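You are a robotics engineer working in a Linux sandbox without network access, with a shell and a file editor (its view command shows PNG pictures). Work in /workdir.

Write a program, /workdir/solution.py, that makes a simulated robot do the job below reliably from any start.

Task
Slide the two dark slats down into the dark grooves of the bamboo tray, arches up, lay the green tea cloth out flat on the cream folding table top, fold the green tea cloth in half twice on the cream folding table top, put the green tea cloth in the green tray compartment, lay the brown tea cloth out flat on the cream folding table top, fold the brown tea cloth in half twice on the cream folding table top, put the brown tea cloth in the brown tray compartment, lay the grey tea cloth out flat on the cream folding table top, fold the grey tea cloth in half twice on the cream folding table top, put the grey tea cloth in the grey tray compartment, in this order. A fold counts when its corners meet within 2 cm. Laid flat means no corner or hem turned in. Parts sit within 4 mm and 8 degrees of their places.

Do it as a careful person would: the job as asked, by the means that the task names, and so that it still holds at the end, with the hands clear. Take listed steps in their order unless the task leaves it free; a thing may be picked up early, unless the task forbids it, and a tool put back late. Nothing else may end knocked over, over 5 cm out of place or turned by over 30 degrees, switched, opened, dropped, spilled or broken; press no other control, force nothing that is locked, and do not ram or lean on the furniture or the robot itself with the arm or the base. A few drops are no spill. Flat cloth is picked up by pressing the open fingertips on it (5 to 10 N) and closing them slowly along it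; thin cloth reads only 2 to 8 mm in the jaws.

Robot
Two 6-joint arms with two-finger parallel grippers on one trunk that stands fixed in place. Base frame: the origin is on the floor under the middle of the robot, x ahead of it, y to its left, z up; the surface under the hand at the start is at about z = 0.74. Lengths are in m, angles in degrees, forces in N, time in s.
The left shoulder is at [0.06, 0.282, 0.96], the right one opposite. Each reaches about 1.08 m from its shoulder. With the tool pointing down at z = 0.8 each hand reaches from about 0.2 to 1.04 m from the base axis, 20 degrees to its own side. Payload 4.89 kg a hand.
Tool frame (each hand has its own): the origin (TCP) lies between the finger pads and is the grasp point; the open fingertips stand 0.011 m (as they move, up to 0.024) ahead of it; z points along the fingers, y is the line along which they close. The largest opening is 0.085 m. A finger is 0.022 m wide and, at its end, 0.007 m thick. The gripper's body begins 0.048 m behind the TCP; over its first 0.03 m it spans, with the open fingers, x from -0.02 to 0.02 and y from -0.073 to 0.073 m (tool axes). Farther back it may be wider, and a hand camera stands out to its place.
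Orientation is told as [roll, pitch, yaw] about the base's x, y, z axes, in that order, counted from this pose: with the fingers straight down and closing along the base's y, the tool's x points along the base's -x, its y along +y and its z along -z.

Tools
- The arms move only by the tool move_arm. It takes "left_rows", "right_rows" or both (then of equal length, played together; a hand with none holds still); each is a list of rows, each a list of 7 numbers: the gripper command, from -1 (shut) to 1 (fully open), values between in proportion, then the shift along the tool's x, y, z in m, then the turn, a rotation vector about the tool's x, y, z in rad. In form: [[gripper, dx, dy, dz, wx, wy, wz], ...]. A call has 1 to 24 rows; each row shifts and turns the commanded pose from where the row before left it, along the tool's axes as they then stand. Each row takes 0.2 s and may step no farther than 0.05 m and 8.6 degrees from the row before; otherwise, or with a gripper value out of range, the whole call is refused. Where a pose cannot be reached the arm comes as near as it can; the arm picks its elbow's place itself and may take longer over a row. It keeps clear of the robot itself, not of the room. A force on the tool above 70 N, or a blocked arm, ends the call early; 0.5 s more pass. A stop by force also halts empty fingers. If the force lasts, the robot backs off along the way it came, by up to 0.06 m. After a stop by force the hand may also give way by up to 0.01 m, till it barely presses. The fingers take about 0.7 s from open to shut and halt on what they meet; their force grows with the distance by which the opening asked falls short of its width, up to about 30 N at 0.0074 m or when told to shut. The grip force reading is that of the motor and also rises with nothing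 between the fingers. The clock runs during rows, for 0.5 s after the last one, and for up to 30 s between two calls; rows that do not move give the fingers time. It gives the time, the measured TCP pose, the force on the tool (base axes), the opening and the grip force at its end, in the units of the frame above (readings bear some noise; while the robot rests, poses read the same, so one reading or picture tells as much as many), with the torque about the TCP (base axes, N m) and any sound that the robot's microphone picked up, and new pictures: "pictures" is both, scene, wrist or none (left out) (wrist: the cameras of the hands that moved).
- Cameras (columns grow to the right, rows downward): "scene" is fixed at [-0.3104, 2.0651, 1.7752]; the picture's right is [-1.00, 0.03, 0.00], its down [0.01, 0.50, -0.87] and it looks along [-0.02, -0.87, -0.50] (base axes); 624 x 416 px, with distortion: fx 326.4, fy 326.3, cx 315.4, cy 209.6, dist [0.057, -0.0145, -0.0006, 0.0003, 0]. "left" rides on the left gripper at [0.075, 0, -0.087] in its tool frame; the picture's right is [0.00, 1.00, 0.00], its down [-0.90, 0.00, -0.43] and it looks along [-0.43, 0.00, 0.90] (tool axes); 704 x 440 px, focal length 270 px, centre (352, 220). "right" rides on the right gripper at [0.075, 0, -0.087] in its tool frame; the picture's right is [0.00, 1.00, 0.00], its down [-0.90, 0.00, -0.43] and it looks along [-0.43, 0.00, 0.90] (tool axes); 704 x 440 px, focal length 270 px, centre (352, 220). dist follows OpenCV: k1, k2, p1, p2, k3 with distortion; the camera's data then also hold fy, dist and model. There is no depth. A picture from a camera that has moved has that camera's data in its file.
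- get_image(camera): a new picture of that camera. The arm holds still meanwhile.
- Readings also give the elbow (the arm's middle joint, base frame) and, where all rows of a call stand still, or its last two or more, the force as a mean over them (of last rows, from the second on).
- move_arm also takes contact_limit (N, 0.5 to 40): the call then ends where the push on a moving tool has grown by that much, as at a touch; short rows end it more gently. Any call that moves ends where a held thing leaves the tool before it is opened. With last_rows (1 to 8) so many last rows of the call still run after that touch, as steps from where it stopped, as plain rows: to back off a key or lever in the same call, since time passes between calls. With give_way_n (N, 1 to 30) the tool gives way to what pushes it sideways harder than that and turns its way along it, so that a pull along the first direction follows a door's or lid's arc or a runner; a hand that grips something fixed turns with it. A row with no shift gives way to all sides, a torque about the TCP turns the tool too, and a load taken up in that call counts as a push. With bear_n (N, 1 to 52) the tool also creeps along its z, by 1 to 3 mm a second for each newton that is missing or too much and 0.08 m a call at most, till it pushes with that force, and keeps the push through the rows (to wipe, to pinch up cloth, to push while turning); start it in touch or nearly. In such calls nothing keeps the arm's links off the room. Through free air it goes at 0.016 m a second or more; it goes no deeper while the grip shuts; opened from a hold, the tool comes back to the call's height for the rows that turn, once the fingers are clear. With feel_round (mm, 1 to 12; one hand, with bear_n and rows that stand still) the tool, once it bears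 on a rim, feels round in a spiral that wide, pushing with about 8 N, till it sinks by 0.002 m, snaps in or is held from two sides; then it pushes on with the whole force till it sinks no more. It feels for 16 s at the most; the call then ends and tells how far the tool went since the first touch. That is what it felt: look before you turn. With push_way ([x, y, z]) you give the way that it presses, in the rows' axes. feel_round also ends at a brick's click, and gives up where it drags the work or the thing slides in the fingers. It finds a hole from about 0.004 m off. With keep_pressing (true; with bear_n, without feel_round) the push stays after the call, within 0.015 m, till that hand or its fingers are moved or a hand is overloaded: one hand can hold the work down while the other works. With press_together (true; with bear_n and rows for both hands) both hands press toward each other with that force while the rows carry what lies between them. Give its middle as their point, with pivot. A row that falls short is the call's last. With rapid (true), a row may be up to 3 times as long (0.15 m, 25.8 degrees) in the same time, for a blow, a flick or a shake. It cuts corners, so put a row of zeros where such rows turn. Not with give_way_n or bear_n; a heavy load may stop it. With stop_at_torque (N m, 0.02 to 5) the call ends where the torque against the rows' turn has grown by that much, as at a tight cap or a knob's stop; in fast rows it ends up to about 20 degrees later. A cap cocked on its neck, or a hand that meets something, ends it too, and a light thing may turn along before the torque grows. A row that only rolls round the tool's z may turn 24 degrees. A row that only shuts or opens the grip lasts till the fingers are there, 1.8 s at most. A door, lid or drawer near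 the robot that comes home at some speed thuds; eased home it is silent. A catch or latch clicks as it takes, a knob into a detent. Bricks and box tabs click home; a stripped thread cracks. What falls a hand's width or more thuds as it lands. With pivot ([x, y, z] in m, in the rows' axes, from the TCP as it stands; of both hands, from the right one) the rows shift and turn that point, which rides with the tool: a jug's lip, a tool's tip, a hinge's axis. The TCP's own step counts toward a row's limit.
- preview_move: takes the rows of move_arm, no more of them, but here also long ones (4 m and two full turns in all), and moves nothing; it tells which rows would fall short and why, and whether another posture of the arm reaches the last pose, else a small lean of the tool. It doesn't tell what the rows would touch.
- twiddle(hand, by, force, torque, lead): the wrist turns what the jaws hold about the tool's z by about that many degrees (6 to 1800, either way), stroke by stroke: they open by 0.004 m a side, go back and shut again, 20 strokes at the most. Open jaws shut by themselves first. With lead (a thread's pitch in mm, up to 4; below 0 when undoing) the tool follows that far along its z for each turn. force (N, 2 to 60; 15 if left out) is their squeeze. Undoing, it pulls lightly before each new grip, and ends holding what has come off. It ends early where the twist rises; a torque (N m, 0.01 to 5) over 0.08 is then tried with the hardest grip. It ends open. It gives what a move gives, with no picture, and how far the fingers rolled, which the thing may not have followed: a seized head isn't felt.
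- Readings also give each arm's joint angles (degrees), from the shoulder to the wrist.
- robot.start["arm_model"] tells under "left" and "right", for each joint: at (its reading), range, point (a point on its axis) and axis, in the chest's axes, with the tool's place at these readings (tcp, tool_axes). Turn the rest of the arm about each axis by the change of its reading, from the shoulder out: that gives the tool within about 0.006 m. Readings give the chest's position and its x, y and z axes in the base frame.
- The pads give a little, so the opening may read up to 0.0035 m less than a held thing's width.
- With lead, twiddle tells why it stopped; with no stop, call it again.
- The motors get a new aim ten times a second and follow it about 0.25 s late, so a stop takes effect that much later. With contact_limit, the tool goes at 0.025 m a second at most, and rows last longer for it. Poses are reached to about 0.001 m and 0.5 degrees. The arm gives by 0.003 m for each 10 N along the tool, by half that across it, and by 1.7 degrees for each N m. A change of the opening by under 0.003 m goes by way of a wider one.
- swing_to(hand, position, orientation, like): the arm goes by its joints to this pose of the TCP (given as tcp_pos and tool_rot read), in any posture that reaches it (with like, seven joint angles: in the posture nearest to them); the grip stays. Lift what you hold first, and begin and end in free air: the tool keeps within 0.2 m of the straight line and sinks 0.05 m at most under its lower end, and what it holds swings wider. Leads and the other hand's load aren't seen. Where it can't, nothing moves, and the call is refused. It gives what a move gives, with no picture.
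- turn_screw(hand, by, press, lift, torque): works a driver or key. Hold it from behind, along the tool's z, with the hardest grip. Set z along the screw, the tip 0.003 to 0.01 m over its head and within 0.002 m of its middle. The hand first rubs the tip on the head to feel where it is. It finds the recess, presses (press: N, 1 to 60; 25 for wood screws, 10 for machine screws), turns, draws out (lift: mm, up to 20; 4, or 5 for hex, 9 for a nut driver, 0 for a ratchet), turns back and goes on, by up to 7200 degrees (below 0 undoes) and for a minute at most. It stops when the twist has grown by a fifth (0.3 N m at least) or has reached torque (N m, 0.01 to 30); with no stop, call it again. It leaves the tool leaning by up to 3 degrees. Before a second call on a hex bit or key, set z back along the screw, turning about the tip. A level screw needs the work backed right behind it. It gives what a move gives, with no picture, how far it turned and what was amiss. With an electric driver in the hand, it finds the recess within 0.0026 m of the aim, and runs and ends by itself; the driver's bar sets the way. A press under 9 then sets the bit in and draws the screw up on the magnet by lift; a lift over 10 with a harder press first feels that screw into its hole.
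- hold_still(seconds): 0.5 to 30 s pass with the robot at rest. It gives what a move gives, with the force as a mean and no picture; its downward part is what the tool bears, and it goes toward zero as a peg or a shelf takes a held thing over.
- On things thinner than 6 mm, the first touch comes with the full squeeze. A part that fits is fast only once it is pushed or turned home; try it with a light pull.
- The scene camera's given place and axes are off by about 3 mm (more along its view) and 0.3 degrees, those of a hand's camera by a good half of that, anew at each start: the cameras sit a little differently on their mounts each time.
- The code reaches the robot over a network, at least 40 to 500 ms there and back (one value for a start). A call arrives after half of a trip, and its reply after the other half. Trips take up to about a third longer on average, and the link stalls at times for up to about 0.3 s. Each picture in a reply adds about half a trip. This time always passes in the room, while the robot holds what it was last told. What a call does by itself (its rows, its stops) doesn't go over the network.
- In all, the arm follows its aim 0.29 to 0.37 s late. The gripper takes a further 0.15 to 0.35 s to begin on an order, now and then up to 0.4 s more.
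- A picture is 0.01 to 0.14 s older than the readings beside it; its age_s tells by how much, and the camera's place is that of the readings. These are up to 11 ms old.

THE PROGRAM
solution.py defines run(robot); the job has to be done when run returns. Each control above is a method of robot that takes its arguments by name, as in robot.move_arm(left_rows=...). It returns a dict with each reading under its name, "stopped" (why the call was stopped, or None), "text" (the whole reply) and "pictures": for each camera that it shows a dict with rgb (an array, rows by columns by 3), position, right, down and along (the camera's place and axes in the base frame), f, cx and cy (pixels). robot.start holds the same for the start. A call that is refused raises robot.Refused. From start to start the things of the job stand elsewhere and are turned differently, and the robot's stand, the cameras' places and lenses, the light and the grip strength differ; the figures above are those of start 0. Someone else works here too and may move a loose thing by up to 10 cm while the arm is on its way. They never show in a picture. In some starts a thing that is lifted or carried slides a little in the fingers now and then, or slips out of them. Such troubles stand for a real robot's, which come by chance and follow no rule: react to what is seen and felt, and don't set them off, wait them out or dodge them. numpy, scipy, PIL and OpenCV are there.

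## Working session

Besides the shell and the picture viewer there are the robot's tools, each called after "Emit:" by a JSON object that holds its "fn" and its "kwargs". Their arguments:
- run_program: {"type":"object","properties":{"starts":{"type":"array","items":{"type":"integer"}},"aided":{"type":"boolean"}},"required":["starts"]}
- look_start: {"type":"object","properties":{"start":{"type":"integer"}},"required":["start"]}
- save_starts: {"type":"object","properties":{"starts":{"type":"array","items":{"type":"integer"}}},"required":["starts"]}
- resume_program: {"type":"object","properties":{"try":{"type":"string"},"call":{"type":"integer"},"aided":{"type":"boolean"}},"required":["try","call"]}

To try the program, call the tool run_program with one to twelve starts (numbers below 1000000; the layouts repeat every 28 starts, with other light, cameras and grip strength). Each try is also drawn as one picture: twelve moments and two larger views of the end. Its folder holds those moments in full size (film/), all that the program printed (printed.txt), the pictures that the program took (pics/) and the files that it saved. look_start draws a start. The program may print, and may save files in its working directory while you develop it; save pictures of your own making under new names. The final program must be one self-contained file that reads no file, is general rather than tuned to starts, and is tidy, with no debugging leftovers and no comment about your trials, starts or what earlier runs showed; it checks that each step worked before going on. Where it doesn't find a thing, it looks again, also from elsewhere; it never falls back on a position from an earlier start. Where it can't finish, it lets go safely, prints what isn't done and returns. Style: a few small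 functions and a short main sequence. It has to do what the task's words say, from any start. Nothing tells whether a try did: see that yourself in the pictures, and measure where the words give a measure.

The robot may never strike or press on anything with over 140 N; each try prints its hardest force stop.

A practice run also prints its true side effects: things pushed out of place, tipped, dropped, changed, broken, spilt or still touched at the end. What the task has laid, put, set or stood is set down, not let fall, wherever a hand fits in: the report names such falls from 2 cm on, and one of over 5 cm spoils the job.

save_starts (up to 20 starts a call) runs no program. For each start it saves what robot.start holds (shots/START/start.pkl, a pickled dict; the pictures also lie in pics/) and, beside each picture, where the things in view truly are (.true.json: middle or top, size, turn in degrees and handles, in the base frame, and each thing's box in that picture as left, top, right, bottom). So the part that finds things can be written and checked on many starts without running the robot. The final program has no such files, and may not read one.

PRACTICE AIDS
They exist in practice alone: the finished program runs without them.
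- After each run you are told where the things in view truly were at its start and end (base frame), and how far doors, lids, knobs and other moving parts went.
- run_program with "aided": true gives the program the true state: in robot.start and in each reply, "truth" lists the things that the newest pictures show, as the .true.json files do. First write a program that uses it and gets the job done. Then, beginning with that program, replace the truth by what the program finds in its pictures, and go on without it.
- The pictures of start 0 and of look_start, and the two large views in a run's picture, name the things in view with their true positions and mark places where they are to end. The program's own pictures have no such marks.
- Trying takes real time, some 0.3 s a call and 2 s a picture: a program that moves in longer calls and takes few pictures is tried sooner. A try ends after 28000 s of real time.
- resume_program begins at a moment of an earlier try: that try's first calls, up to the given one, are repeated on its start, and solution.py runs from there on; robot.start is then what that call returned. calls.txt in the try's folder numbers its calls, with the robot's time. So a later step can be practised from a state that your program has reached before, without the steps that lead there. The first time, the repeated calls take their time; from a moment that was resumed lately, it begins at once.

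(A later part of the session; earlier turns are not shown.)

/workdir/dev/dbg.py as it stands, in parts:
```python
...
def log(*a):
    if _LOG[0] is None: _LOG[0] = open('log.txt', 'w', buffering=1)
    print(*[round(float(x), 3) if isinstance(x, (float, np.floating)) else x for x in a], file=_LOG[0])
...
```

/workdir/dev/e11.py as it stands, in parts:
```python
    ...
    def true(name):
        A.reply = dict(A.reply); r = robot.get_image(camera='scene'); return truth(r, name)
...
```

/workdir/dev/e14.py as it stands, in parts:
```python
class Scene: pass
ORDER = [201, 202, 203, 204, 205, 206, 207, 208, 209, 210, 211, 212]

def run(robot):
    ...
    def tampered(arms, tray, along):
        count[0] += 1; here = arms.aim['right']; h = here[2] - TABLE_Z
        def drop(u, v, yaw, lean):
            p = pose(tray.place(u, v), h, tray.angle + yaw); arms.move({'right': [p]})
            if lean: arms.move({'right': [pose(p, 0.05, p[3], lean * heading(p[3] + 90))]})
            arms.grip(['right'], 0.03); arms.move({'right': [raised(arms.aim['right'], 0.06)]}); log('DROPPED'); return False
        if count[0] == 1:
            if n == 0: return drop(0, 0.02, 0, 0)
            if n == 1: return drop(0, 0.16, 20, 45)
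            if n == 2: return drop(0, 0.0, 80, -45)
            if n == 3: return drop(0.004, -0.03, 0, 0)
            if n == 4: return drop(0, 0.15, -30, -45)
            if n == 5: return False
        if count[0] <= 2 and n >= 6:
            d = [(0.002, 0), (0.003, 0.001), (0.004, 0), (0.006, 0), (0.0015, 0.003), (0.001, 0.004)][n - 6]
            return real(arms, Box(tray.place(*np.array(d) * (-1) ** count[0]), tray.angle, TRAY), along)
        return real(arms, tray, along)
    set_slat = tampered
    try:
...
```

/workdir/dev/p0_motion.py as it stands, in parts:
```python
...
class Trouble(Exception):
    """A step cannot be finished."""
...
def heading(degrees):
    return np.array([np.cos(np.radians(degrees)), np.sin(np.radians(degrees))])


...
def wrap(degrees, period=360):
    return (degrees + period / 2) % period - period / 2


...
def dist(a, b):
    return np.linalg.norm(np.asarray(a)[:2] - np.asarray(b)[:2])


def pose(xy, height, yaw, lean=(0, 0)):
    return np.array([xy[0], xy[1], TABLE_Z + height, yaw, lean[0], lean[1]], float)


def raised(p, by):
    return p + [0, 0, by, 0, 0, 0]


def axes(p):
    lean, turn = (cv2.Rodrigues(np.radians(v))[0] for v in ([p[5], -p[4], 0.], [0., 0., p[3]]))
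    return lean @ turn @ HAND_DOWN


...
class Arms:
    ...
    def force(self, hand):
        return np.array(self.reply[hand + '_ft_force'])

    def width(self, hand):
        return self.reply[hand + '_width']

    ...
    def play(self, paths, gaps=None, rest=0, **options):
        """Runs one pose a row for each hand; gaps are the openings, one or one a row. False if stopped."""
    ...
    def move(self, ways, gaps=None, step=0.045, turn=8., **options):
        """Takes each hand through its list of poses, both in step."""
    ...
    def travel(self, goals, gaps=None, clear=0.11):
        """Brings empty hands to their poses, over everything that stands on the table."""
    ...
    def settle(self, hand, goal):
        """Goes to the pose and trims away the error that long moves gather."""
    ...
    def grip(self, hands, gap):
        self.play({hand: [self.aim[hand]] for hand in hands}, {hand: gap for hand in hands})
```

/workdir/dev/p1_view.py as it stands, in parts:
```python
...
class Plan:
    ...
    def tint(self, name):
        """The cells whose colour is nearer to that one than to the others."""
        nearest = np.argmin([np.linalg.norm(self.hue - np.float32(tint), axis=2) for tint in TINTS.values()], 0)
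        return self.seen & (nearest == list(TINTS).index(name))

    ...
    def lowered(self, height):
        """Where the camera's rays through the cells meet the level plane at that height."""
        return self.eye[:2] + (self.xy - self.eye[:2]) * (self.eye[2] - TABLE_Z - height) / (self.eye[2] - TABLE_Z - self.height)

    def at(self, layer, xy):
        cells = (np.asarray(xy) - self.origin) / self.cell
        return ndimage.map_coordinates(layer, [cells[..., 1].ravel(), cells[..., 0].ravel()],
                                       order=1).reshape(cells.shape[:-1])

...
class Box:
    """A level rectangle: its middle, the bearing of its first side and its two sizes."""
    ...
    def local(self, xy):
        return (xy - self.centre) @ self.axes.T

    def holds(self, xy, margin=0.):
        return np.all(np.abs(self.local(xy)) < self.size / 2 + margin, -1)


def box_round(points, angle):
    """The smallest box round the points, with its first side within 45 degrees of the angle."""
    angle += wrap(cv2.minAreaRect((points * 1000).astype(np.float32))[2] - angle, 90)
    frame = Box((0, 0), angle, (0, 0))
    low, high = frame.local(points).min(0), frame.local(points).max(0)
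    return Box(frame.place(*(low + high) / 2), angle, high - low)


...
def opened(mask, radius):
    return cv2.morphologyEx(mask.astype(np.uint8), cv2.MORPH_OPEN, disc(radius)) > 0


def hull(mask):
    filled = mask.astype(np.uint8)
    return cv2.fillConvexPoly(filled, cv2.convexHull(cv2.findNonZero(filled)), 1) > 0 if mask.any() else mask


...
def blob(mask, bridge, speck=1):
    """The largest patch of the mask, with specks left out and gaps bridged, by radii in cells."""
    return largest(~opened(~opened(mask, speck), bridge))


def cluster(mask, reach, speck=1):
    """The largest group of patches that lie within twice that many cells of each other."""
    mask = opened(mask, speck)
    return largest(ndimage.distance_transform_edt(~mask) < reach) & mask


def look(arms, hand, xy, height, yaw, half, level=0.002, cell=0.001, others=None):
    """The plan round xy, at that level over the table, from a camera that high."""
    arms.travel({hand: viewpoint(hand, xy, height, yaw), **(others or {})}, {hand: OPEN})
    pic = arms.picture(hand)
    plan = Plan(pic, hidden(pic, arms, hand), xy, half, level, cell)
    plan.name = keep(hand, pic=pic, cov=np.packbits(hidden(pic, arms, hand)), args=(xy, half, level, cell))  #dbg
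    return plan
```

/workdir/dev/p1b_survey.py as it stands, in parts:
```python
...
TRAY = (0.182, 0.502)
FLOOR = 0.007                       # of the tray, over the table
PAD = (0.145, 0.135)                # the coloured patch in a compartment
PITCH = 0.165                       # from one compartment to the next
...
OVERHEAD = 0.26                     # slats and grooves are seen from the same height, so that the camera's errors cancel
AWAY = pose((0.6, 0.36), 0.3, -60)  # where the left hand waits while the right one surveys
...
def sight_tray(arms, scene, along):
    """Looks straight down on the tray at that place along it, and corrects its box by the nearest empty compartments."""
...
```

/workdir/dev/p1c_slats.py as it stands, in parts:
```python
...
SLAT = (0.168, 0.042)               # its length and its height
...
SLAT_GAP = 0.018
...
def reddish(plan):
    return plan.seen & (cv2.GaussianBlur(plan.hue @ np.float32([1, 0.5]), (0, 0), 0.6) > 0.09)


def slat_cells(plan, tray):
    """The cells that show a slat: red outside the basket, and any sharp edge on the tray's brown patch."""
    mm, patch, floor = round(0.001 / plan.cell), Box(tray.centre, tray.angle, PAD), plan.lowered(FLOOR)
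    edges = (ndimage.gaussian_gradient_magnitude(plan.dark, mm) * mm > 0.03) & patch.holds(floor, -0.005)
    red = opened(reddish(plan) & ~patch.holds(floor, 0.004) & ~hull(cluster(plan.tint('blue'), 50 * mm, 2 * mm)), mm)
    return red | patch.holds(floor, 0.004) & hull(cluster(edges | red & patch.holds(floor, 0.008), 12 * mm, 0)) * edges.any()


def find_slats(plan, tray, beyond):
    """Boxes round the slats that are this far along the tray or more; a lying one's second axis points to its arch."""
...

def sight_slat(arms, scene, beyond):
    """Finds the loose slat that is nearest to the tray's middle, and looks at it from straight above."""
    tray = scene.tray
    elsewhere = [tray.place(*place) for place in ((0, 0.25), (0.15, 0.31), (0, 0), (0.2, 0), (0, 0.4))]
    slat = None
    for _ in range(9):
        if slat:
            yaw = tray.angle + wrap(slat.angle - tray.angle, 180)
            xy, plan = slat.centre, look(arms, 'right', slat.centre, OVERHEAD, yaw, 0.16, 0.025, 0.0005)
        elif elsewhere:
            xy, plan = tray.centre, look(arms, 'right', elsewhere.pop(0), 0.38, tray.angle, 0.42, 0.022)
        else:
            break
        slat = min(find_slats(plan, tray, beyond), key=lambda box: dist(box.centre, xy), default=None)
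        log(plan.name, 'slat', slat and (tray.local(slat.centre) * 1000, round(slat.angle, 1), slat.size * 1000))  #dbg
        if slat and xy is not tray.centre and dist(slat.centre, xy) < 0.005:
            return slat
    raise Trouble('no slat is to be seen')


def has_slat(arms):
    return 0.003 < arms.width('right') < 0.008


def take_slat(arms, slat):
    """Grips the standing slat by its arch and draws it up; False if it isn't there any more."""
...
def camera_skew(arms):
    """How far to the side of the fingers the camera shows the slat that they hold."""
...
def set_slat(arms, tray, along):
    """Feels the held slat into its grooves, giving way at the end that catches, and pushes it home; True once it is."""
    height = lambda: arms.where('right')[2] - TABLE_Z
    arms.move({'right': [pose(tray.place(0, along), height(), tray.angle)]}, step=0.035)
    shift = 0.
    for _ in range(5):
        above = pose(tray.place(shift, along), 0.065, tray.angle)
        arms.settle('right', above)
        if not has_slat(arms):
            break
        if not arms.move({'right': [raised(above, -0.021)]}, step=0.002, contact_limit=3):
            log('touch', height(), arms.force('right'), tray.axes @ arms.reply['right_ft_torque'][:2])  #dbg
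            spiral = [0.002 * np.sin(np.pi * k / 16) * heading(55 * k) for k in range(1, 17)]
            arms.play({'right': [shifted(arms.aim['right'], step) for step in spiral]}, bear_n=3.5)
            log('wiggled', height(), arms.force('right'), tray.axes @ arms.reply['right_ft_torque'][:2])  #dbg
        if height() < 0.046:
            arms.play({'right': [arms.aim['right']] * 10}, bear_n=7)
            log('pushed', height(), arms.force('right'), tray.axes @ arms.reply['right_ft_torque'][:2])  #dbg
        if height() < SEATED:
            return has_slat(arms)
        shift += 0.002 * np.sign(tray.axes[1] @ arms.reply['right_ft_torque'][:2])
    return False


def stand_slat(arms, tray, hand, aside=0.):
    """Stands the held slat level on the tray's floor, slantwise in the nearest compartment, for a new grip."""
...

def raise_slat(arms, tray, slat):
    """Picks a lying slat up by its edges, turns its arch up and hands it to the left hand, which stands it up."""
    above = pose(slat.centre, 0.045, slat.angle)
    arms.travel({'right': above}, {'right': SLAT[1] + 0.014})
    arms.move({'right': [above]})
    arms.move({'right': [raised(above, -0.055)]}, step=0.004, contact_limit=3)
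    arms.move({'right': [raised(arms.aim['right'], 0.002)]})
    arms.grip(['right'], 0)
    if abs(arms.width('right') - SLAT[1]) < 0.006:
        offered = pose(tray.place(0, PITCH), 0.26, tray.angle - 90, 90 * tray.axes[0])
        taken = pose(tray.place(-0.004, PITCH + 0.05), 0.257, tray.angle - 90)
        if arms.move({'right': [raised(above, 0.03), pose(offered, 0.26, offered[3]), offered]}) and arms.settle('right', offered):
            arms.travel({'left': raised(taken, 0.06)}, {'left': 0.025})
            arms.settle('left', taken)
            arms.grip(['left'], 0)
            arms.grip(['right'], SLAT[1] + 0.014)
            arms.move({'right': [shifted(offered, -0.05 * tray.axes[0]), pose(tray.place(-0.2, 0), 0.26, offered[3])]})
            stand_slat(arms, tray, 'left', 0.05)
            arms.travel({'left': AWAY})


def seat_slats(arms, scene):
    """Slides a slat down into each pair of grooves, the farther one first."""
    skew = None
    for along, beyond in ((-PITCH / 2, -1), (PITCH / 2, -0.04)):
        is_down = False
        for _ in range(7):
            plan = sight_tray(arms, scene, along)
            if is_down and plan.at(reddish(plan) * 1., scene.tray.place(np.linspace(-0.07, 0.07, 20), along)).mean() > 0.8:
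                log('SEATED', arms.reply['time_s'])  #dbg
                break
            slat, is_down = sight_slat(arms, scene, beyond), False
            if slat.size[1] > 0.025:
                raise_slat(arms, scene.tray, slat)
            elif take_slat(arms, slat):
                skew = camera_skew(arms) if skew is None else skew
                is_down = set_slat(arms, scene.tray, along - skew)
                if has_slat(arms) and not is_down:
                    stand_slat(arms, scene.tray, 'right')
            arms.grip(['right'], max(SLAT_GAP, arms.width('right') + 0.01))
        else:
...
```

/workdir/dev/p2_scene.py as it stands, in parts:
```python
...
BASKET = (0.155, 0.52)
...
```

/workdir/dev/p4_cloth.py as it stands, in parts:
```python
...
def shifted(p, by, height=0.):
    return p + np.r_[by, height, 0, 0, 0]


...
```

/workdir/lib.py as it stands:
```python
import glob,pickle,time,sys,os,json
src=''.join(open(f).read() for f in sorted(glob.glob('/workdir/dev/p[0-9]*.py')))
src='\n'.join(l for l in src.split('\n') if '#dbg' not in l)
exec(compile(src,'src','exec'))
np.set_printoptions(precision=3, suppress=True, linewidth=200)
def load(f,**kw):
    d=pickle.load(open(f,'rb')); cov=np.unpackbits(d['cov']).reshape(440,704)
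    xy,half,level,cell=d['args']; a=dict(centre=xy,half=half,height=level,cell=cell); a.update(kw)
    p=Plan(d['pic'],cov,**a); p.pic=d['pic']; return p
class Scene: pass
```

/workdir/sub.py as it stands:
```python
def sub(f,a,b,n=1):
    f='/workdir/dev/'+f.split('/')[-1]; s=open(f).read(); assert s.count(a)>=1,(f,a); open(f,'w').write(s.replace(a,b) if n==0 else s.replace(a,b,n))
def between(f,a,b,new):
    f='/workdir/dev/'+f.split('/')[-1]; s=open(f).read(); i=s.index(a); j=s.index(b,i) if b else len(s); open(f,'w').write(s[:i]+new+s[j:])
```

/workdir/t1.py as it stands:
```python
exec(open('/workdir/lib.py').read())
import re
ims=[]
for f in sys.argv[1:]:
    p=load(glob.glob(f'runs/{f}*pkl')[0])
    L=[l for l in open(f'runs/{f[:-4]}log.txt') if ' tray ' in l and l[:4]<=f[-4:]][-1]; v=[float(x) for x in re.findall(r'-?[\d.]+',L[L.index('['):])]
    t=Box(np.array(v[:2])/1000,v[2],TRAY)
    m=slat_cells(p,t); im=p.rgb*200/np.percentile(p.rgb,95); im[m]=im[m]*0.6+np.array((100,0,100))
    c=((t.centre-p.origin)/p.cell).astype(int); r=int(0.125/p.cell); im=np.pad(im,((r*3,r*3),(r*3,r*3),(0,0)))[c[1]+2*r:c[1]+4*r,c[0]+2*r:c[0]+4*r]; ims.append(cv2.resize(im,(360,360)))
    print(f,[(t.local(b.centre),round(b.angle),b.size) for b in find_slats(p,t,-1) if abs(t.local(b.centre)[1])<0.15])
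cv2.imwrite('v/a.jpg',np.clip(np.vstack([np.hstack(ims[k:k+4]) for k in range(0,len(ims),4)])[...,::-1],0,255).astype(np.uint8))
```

View /workdir/v/a.jpg

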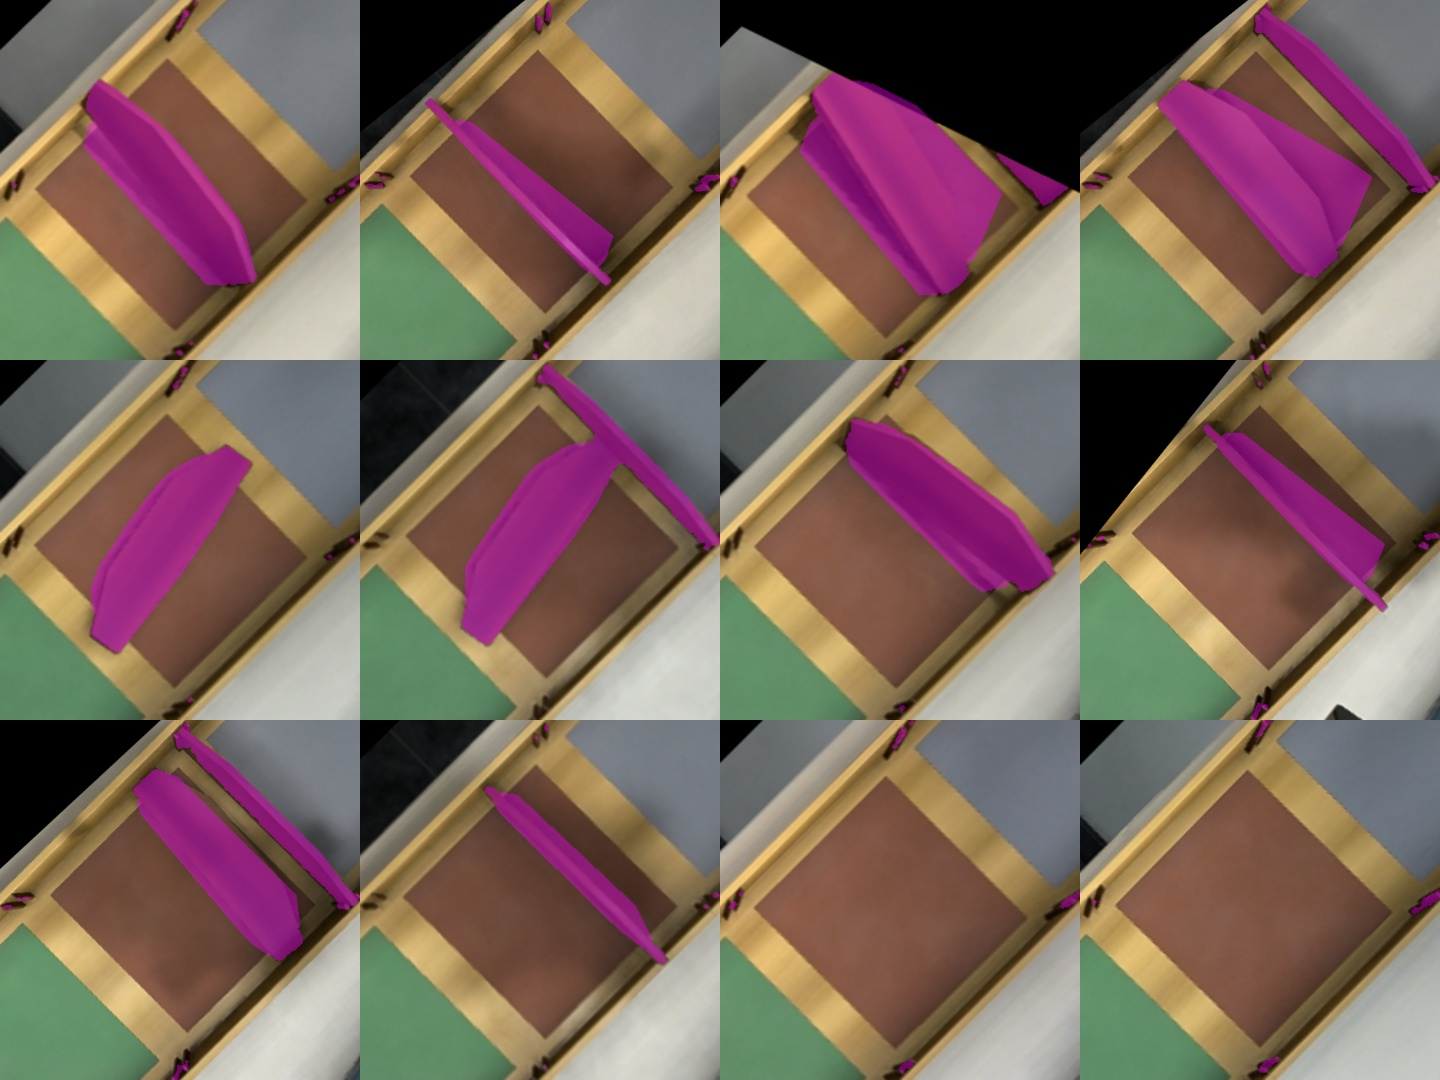

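```bash
cd /workdir; python3 - <<'E'
from sub import *
f='p1c_slats.py'
between(f,'def slat_cells(','def find_slats(','''def slat_cells(plan, tray):
    """The cells that show a slat: what is red outside the basket, or on the tray's brown patch less red than that."""
    mm, patch, floor = round(0.001 / plan.cell), Box(tray.centre, tray.angle, PAD), plan.lowered(FLOOR)
    outer, inner = patch.holds(floor, 0.004), patch.holds(floor, -0.005) & plan.seen
    red = opened(reddish(plan) & ~outer & ~hull(cluster(plan.tint('blue'), 50 * mm, 2 * mm)), mm)
    redness = cv2.GaussianBlur(plan.hue.sum(2), (0, 0), mm)
    wood = opened(inner & (redness < np.median(redness[inner]) - 0.05), mm) if inner.any() else inner
    return red | outer & hull(cluster(wood | red & patch.holds(floor, 0.008), 20 * mm, 0))


''')
E
python3 t1.py 018_start201/k007 018_start201/k008 018_start201/k018 018_start201/k019 018_start203/k007 018_start203/k013 018_start204/k007 018_start204/k008 018_start204/k019 018_start204/k011 018_start207/k003 018_start209/k003
```

```text
018_start201/k007 [(array([-0.004, -0.008]), -136, array([0.171, 0.07 ]))]
018_start201/k008 [(array([-0.005,  0.016]), 45, array([0.178, 0.008]))]
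018_start201/k018 []
018_start201/k019 [(array([ 0.001, -0.082]), 46, array([0.169, 0.023])), (array([-0.006, -0.003]), -132, array([0.162, 0.043]))]
018_start203/k007 [(array([-0.009,  0.011]), 126, array([0.161, 0.042]))]
018_start203/k013 []
018_start204/k007 [(array([ 0.004, -0.043]), -142, array([0.171, 0.041]))]
018_start204/k008 [(array([ 0.005, -0.039]), -137, array([0.175, 0.035]))]
018_start204/k019 [(array([ 0.001, -0.083]), 45, array([0.171, 0.018])), (array([ 0.001, -0.042]), -131, array([0.157, 0.038]))]
018_start204/k011 [(array([ 0.004, -0.031]), 45, array([0.172, 0.012]))]
018_start207/k003 []
018_start209/k003 []
```

View /workdir/v/a.jpg

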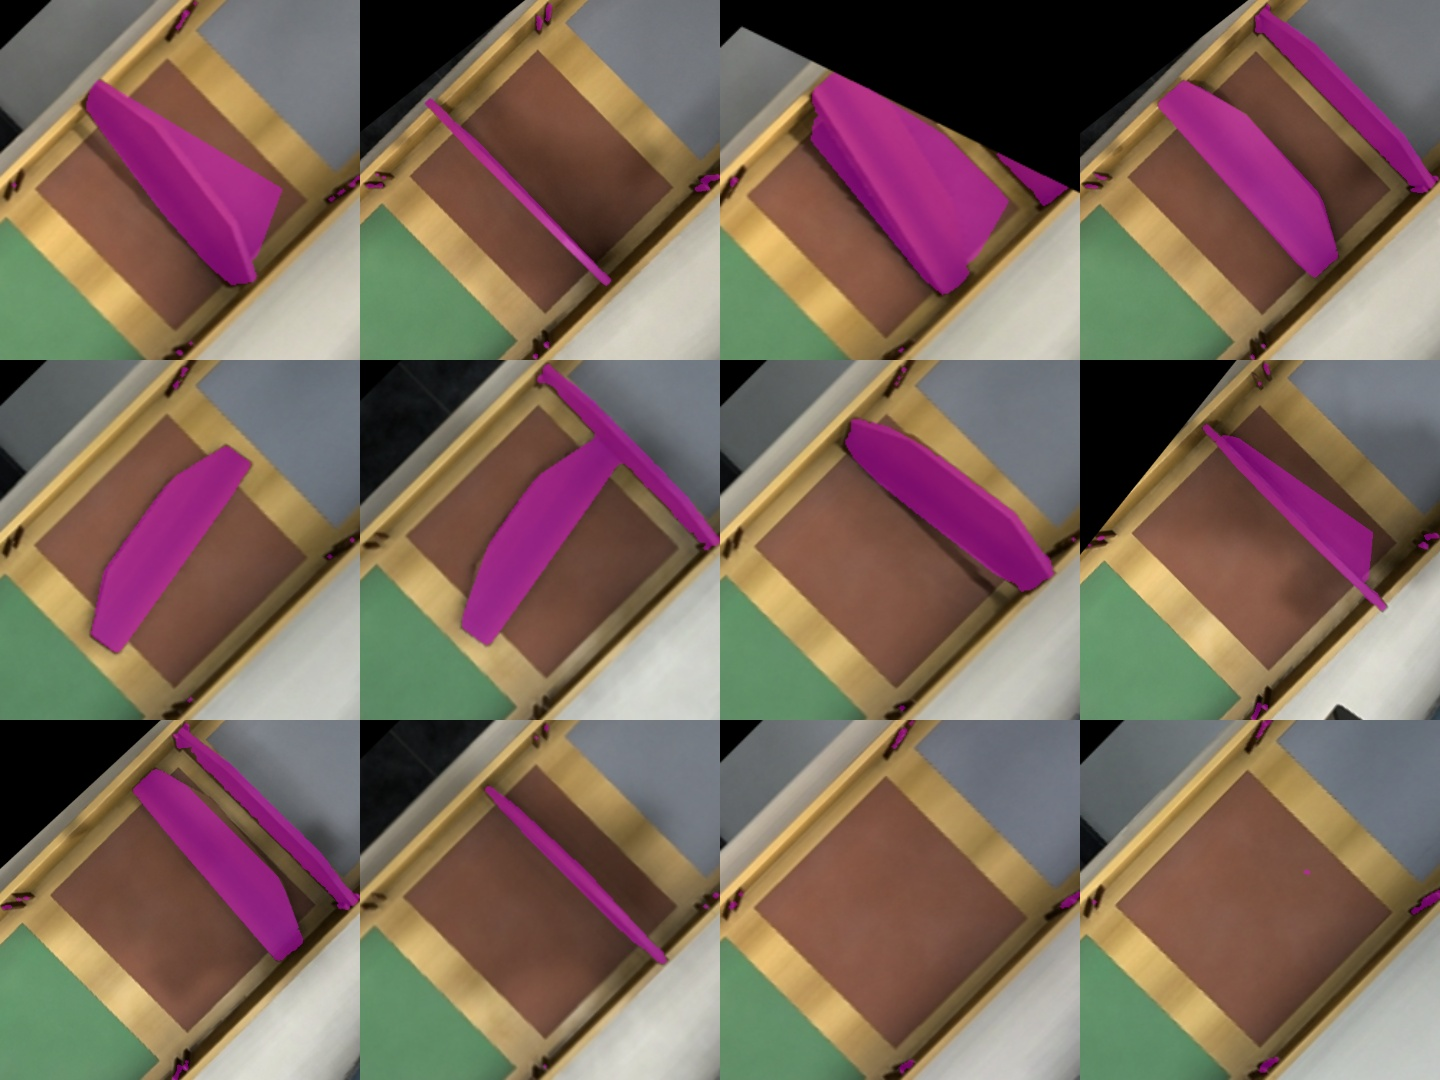

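```bash
cd /workdir; python3 - <<'E'
from sub import *
f='p1c_slats.py'
sub(f,"wood = opened(inner & (redness < np.median(redness[inner]) - 0.05), mm) if","wood = blob(inner & (redness < np.median(redness[inner]) - 0.05), 2 * mm, mm) if")
between(f,'def sight_slat(','def has_slat(','''def sight_slat(arms, scene, beyond, passed):
    """Finds the loose slat nearest to the tray's middle, bar so many passed over, and looks at it from straight above."""
    tray = scene.tray
    for place in ((0, 0.2), (0, 0.31), (0, 0), (0.15, 0.31), (0.2, 0), (0, 0.4)):
        plan = look(arms, 'right', tray.place(*place), 0.38, tray.angle, 0.42, 0.022)
        slats = sorted(find_slats(plan, tray, beyond), key=lambda box: dist(box.centre, tray.centre))
        slats = slats[passed % len(slats):][:1] if slats else []
        for _ in range(4):
            if not slats:
                break
            xy, yaw = slats[0].centre, tray.angle + wrap(slats[0].angle - tray.angle, 180)
            plan = look(arms, 'right', xy, OVERHEAD, yaw, 0.16, 0.025, 0.0005)
            slats = sorted(find_slats(plan, tray, beyond), key=lambda box: dist(box.centre, xy))
            log(plan.name, 'slat', [(tray.local(slat.centre) * 1000, round(slat.angle), slat.size * 1000) for slat in slats[:1]])  #dbg
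            if slats and dist(slats[0].centre, xy) < 0.005:
                return slats[0]
    raise Trouble('no slat is to be seen')


''')
between(f,"        if not arms.move({'right': [raised(above, -0.021)]}","        if height() < 0.046:\n            arms.play",'''        arms.move({'right': [raised(above, -0.021)]}, step=0.002, contact_limit=3)
        before = np.inf
        while 0.046 < height() < before - 0.0025:
            before = height()
            spiral = [0.002 * np.sin(np.pi * k / 16) * heading(55 * k) for k in range(1, 17)]
            arms.play({'right': [shifted(arms.aim['right'], step) for step in spiral]}, bear_n=3.5)
            log('wiggled', before, height(), arms.force('right'), tray.axes @ arms.reply['right_ft_torque'][:2])  #dbg
''')
sub(f,"[arms.aim['right']] * 10}, bear_n=7","[arms.aim['right']] * 13}, bear_n=7")
between(f,'def raise_slat(',None,'''def raise_slat(arms, tray, slat):
    """Picks a lying slat up by its edges and turns its arch up, for the left hand to stand it; False if it isn't gripped."""
    above = pose(slat.centre, 0.045, slat.angle)
    offered = pose(tray.place(0.06, PITCH), 0.26, tray.angle - 90, 90 * tray.axes[0])
    taken = pose(tray.place(0.056, PITCH + 0.05), 0.257, tray.angle - 90)
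    back = pose(tray.place(0.02, -0.15), 0.22, offered[3])
    arms.travel({'right': above}, {'right': SLAT[1] + 0.014})
    arms.move({'right': [above]})
    arms.move({'right': [raised(above, -0.055)]}, step=0.004, contact_limit=3)
    arms.move({'right': [raised(arms.aim['right'], 0.002)]})
    arms.grip(['right'], SLAT[1] - 0.008)
    if arms.width('right') < SLAT[1] - 0.004:
        return False
    if arms.move({'right': [raised(above, 0.03), pose(offered, 0.26, offered[3]), offered]}) and arms.settle('right', offered):
        arms.travel({'left': raised(taken, 0.06)}, {'left': 0.025})
        arms.settle('left', taken)
        arms.grip(['left'], 0)
        arms.grip(['right'], SLAT[1] + 0.014)
        arms.move({'left': [shifted(taken, step @ tray.axes) for step in np.array([(0.04, 0), (0.04, 0.12)])]})
        if arms.move({'right': [back]}):
            stand_slat(arms, tray, 'left', 0.05)
        arms.travel({'left': AWAY})
    return True


def make_room(arms, tray):
    """Draws the tray back a little with the fingertips, away from a slat that has fallen against its end."""
    start = pose(tray.place(0, 0.03), FLOOR + 0.004, tray.angle)
    arms.travel({'right': start}, {'right': 0.})
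    arms.move({'right': [raised(start, 0.02), start]}, step=0.03)
    arms.play({'right': [shifted(start, -way * tray.axes[1]) for way in np.linspace(-0.01, 0.025, 15).clip(0)]}, bear_n=12)


def seat_slats(arms, scene):
    """Slides a slat down into each pair of grooves, the farther one first."""
    skew, has_room = None, False
    for along, beyond in ((-PITCH / 2, -1), (PITCH / 2, -0.06)):
        is_down, passed = False, 0
        for _ in range(9):
            plan, tray = sight_tray(arms, scene, along), scene.tray
            if is_down and plan.at(reddish(plan) * 1., tray.place(np.linspace(-0.07, 0.07, 20), along)).mean() > 0.8:
                log('SEATED', arms.reply['time_s'])  #dbg
                break
            slat, is_down = sight_slat(arms, scene, beyond, passed), False
            if not has_room and 0 < tray.local(slat.centre)[1] - TRAY[1] / 2 + 0.005 < slat.size[1] / 2 + 0.017:
                make_room(arms, tray)
                has_room = True
            elif slat.size[1] > 0.025:
                passed += not raise_slat(arms, tray, slat)
            elif take_slat(arms, slat):
                skew = camera_skew(arms) if skew is None else skew
                is_down = set_slat(arms, tray, along - skew)
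                if has_slat(arms) and not is_down:
                    stand_slat(arms, tray, 'right')
            arms.grip(['right'], max(SLAT_GAP, arms.width('right') + 0.01))
        else:
            raise Trouble('a slat does not go into its grooves')
''')
E
python3 t1.py 018_start201/k007 018_start201/k008 018_start201/k018 018_start201/k019 018_start203/k007 018_start203/k013 018_start204/k007 018_start204/k008 018_start204/k019 018_start204/k011 018_start207/k003 018_start209/k003; python3 - <<'E'
import json,glob,numpy as np
g=[]
for s in range(28):
    T=[t for f in glob.glob(f'/workdir/shots/{s}/pics/*.true.json') for t in (lambda d:d if isinstance(d,list) else d.get('things',d))(json.load(open(f)))]
    tr=[t for t in T if t['name']=='bamboo tray'][0]; V=np.array([-1,1])/2**.5
    g.append(sorted({round(float((np.array(t['centre'][:2])-tr['centre'][:2])@V),3) for t in T if t['name']=='dark slat'}))
print(g)
E
```

```text
018_start201/k007 [(array([-0.004,  0.004]), -128, array([0.173, 0.038]))]
018_start201/k008 []
018_start201/k018 []
018_start201/k019 [(array([ 0.001, -0.082]), 46, array([0.169, 0.023])), (array([-0.006, -0.003]), -132, array([0.162, 0.042]))]
018_start203/k007 [(array([-0.009,  0.011]), 125, array([0.161, 0.042]))]
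018_start203/k013 []
018_start204/k007 [(array([ 0.004, -0.043]), -142, array([0.171, 0.041]))]
018_start204/k008 [(array([ 0.005, -0.03 ]), 46, array([0.176, 0.015]))]
018_start204/k019 [(array([ 0.001, -0.083]), 45, array([0.171, 0.018])), (array([ 0.001, -0.042]), -131, array([0.157, 0.037]))]
018_start204/k011 []
018_start207/k003 []
018_start209/k003 []
[[0.288, 0.328], [0.296, 0.358], [0.293, 0.333], [0.272, 0.319], [0.303, 0.342], [0.296, 0.36], [0.292, 0.356], [0.271, 0.311], [0.29, 0.33], [0.276, 0.368], [0.274, 0.314], [0.305, 0.345], [0.288, 0.328], [0.292, 0.332], [0.288, 0.328], [0.288, 0.328], [0.288, 0.36], [0.303, 0.371], [0.288, 0.328], [0.288, 0.351], [0.276, 0.316], [0.276, 0.349], [0.27, 0.31], [0.312, 0.351], [0.31, 0.374], [0.298, 0.358], [0.282, 0.345], [0.276, 0.315]]
```

```bash
cd /workdir; python3 - <<'E'
from sub import *
f='p1c_slats.py'
sub(f,"hull(cluster(wood | red & patch.holds(floor, 0.008), 20 * mm, 0))","hull(wood | red & patch.holds(floor, 0.007))")
sub(f,"0 < tray.local(slat.centre)[1] - TRAY[1] / 2 + 0.005 < slat.size[1] / 2 + 0.017","-0.005 < tray.local(slat.centre)[1] - TRAY[1] / 2 < slat.size[1] / 2 + 0.011")
f='e14.py'
between(f,"            if n == 5: return False","        return real(arms, tray, along)\n    set","""            if n == 5: return drop(0, tray.local(here[:2])[1] - 0.008, 0, -30)
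            if n == 6: return drop(0, tray.local(here[:2])[1] - 0.008, 0, 30)
            if n == 7: return drop(0, 0.252, 0, 0)
            if n == 8: return drop(0.01, 0.19, 5, 0)
        if count[0] == 2:
            if n == 9: return drop(0, tray.local(here[:2])[1] - 0.008, 0, 0)
            if n == 10: return drop(0, 0.28, 3, 0)
            if n == 11: return drop(0, 0.1, 0, 30)
""")
sub(f,'[201, 202, 203, 204, 205, 206, 207, 208, 209, 210, 211, 212]','list(range(213, 225))')
E
python3 t1.py 018_start201/k007 018_start201/k008 018_start201/k018 018_start201/k019 018_start203/k007 018_start203/k013 018_start204/k007 018_start204/k008 018_start204/k019 018_start204/k011 018_start207/k003 018_start209/k003; ./build.sh dev/e14.py
```

```text
018_start201/k007 [(array([-0.004,  0.004]), -128, array([0.173, 0.038]))]
018_start201/k008 [(array([-0.005,  0.016]), 45, array([0.178, 0.008]))]
018_start201/k018 []
018_start201/k019 [(array([ 0.001, -0.082]), 46, array([0.169, 0.023])), (array([-0.006, -0.003]), -132, array([0.162, 0.042]))]
018_start203/k007 [(array([-0.009,  0.011]), 125, array([0.161, 0.042]))]
018_start203/k013 []
018_start204/k007 [(array([ 0.004, -0.043]), -142, array([0.171, 0.041]))]
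018_start204/k008 [(array([ 0.005, -0.03 ]), 46, array([0.176, 0.015]))]
018_start204/k019 [(array([ 0.001, -0.083]), 45, array([0.171, 0.018])), (array([ 0.001, -0.042]), -131, array([0.157, 0.037]))]
018_start204/k011 [(array([ 0.004, -0.032]), 44, array([0.172, 0.012]))]
018_start207/k003 []
018_start209/k003 []
```

```bash
cd /workdir; cat zoom.py; cat brief.py; for s in 0 3 5 7 8 10 11 13 14 18 21 26; do echo -n "$s: "; grep -E -B2 "^(HALF|QUARTER|PLACED)" runs/014_start$s/log.txt | grep -oE "^k[0-9]+|^(HALF|QUARTER|PLACED) [0-9]+" | tr '\n' ' '; echo; done
```

```text
#!/usr/bin/env python3
# zoom.py out cols half px run_start/kNNN ... : table-aligned close maps
import os,sys,glob,pickle,numpy as np,cv2
sys.path.insert(0,'/workdir')
def project(pic, points):
    rel = points - pic['position']; depth = np.maximum(rel @ pic['along'], 1e-3)
    return np.stack([pic['cx'] + pic['f'] * (rel @ pic['right']) / depth, pic['cy'] + pic['f'] * (rel @ pic['down']) / depth], -1) - 0.5
out,cols,half,n=sys.argv[1],int(sys.argv[2]),float(sys.argv[3]),int(sys.argv[4]); ims=[]
for f in sys.argv[5:]:
  for g0 in sorted(glob.glob(f'runs/{f}*.pkl')):
    d=pickle.load(open(g0,'rb')); pic=d['pic']; ax=np.array([[1,1],[-1,1]])/2**.5
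    g=np.stack(np.meshgrid(np.linspace(-half,half,n),np.linspace(half,-half,n)),-1)
    c0=np.array(d['xy'] if 'xy' in d else d['args'][0])[:2]
    if os.path.exists(g0[:-4]+'.scene'):
        import off; cl=off.load(g0)[0]
        if cl.outline is not None: c0=off.S.box_round(cl.outline,45).centre
    xy=c0+g@ax
    im=cv2.remap(pic['rgb'],project(pic,np.dstack([xy,np.full(xy.shape[:2],0.742+d.get('h',0))])).astype(np.float32),None,cv2.INTER_CUBIC)[...,::-1].astype(float)
    im=np.clip(im*215/np.percentile(im,90),0,255).astype(np.uint8).copy()
    for k in np.arange(0,n,0.02*n/2/half): cv2.line(im,(int(k),n-7),(int(k),n),(0,0,255))
    cv2.putText(im,g0[5:-4].replace('_start',' s'),(3,14),0,0.5,(0,255,255),1); ims.append(im)
while len(ims)%cols: ims.append(ims[0]*0)
cv2.imwrite(out,np.vstack([np.hstack(ims[i:i+cols]) for i in range(0,len(ims),cols)]))
import sys,re
run=sys.argv[1]
for s in sys.argv[2:]:
    out=[]
    for l in open(f'runs/{run}_start{s}/log.txt'):
        l=l.strip()
        if not l or l[0]=='#' or l.startswith(('flat?','basket','heap','sense','Mon','Tue')): continue
        m=re.match(r'k(\d+)_left area (.*)',l)
        if m: out.append(f'|k{int(m[1])} {float(m[2]):.2f}'); continue
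        if l.startswith('pair'):
            t=re.findall(r'\(([\d.]+), (\d+)\)',l); out.append('P'+'/'.join(f'{float(a):.1f}' for a,b in t)+('+' if l.endswith(' 1.0') else '-')); continue
        if l.startswith('pinch'):
            out.append(('r' if l[6]!='0' else '')+'w'+'/'.join(re.findall(r': ([-\d.]+)',l))); continue
        if l.startswith('span'): out.append('s'+l[5:]); continue
        out.append(l)
    print('==',s,' '.join(out))
0: k011 HALF 209 k012 QUARTER 231 PLACED 258 
3: k015 HALF 293 k016 QUARTER 316 PLACED 344 
5: k013 HALF 207 k014 QUARTER 228 PLACED 253 
7: k014 HALF 317 k015 QUARTER 341 PLACED 367 
8: k010 HALF 167 k011 QUARTER 190 PLACED 217 
10: k014 HALF 272 k015 QUARTER 296 PLACED 323 
11: k012 HALF 230 k013 QUARTER 252 PLACED 278 
13: 
14: k013 HALF 233 k014 QUARTER 255 PLACED 282 
18: k015 HALF 266 k016 QUARTER 289 PLACED 316 
21: 
26: 
```

```bash
cd /workdir; python3 zoom.py v/a.jpg 6 0.135 270 014_start0/k01[123] 014_start3/k01[567] 014_start5/k01[345] 014_start7/k01[456] 014_start8/k01[012] 014_start10/k01[456] 014_start11/k01[234] 014_start14/k01[345] 014_start18/k01[567] 2>&1 | tail -3
```

```text
(no output)
```

View /workdir/v/a.jpg

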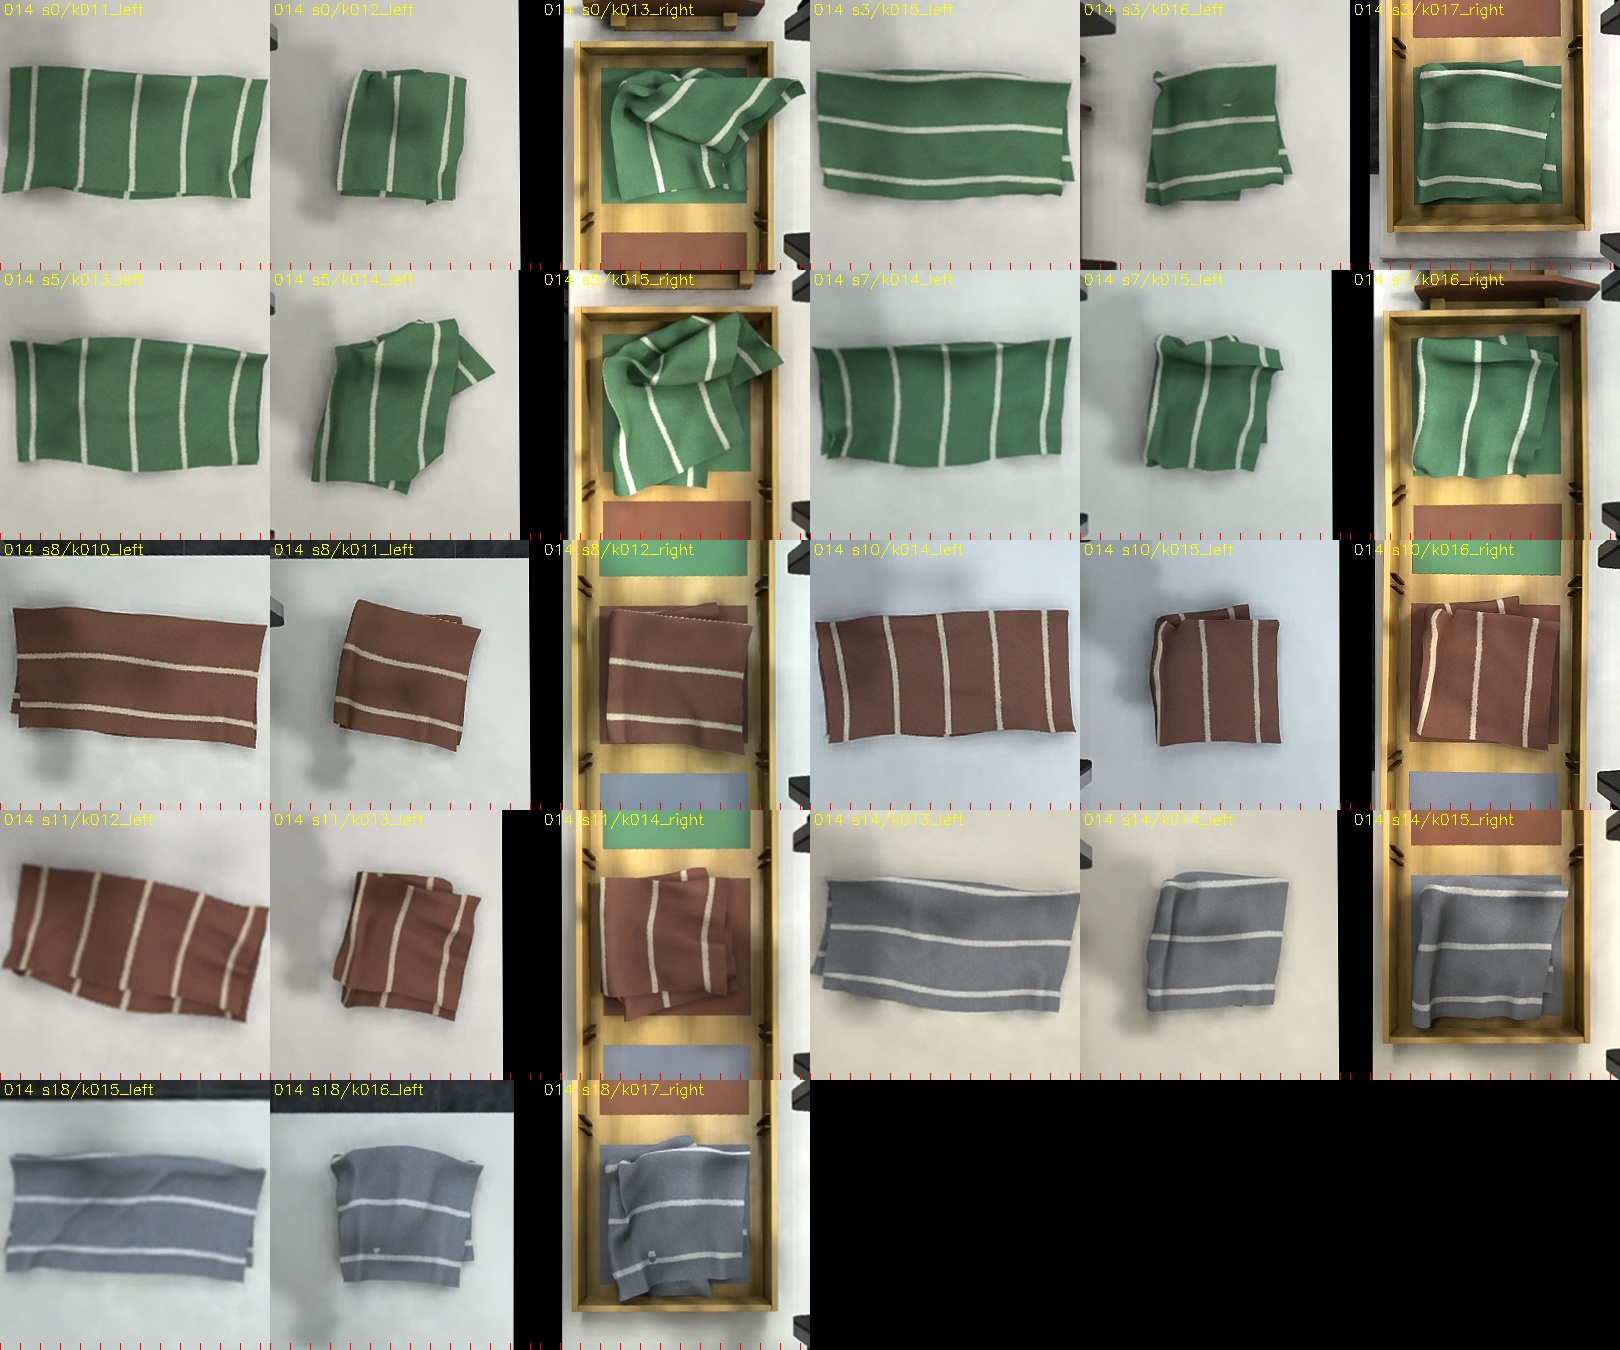

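```bash
cd /workdir; python3 - <<'E'
exec(open('/workdir/lib.py').read())
import re
ims=[]
for s in (0,3,5,7,8,10,11,13,14,18,21,26):
    L=[l.split()[0] for l in open(f'runs/014_start{s}/log.txt') if ' basket ' in l]
    out=[]
    for k in L:
        p=load(f'runs/014_start{s}/{k}.pkl'); b=p.tint('blue')
        c=cluster(b,40); bx=box_round(p.xy[c],45); out.append(f"{k[1:4]}:{bx.size[0]*1000:.0f}x{bx.size[1]*1000:.0f}")
        if (not np.allclose(bx.size,BASKET,atol=0.012) or k==L[-1] and s in(13,21)) and len(ims)<8:
            im=p.rgb*200/np.percentile(p.rgb,95); im[b]=(255,255,0); im[c]=(255,0,255); cv2.putText(im,f'{s} {k}',(5,20),0,0.7,(255,0,0),2); ims.append(cv2.resize(im,(400,400)))
    print(s,*out)
while len(ims)%4: ims.append(ims[0]*0)
cv2.imwrite('v/a.jpg',np.clip(np.vstack([np.hstack(ims[k:k+4]) for k in range(0,len(ims),4)])[...,::-1],0,255).astype(np.uint8))
E
```

```text
Traceback (most recent call last):
  File "<stdin>", line 8, in <module>
  File "<string>", line 7, in load
FileNotFoundError: [Errno 2] No such file or directory: 'runs/014_start0/END.pkl'
```

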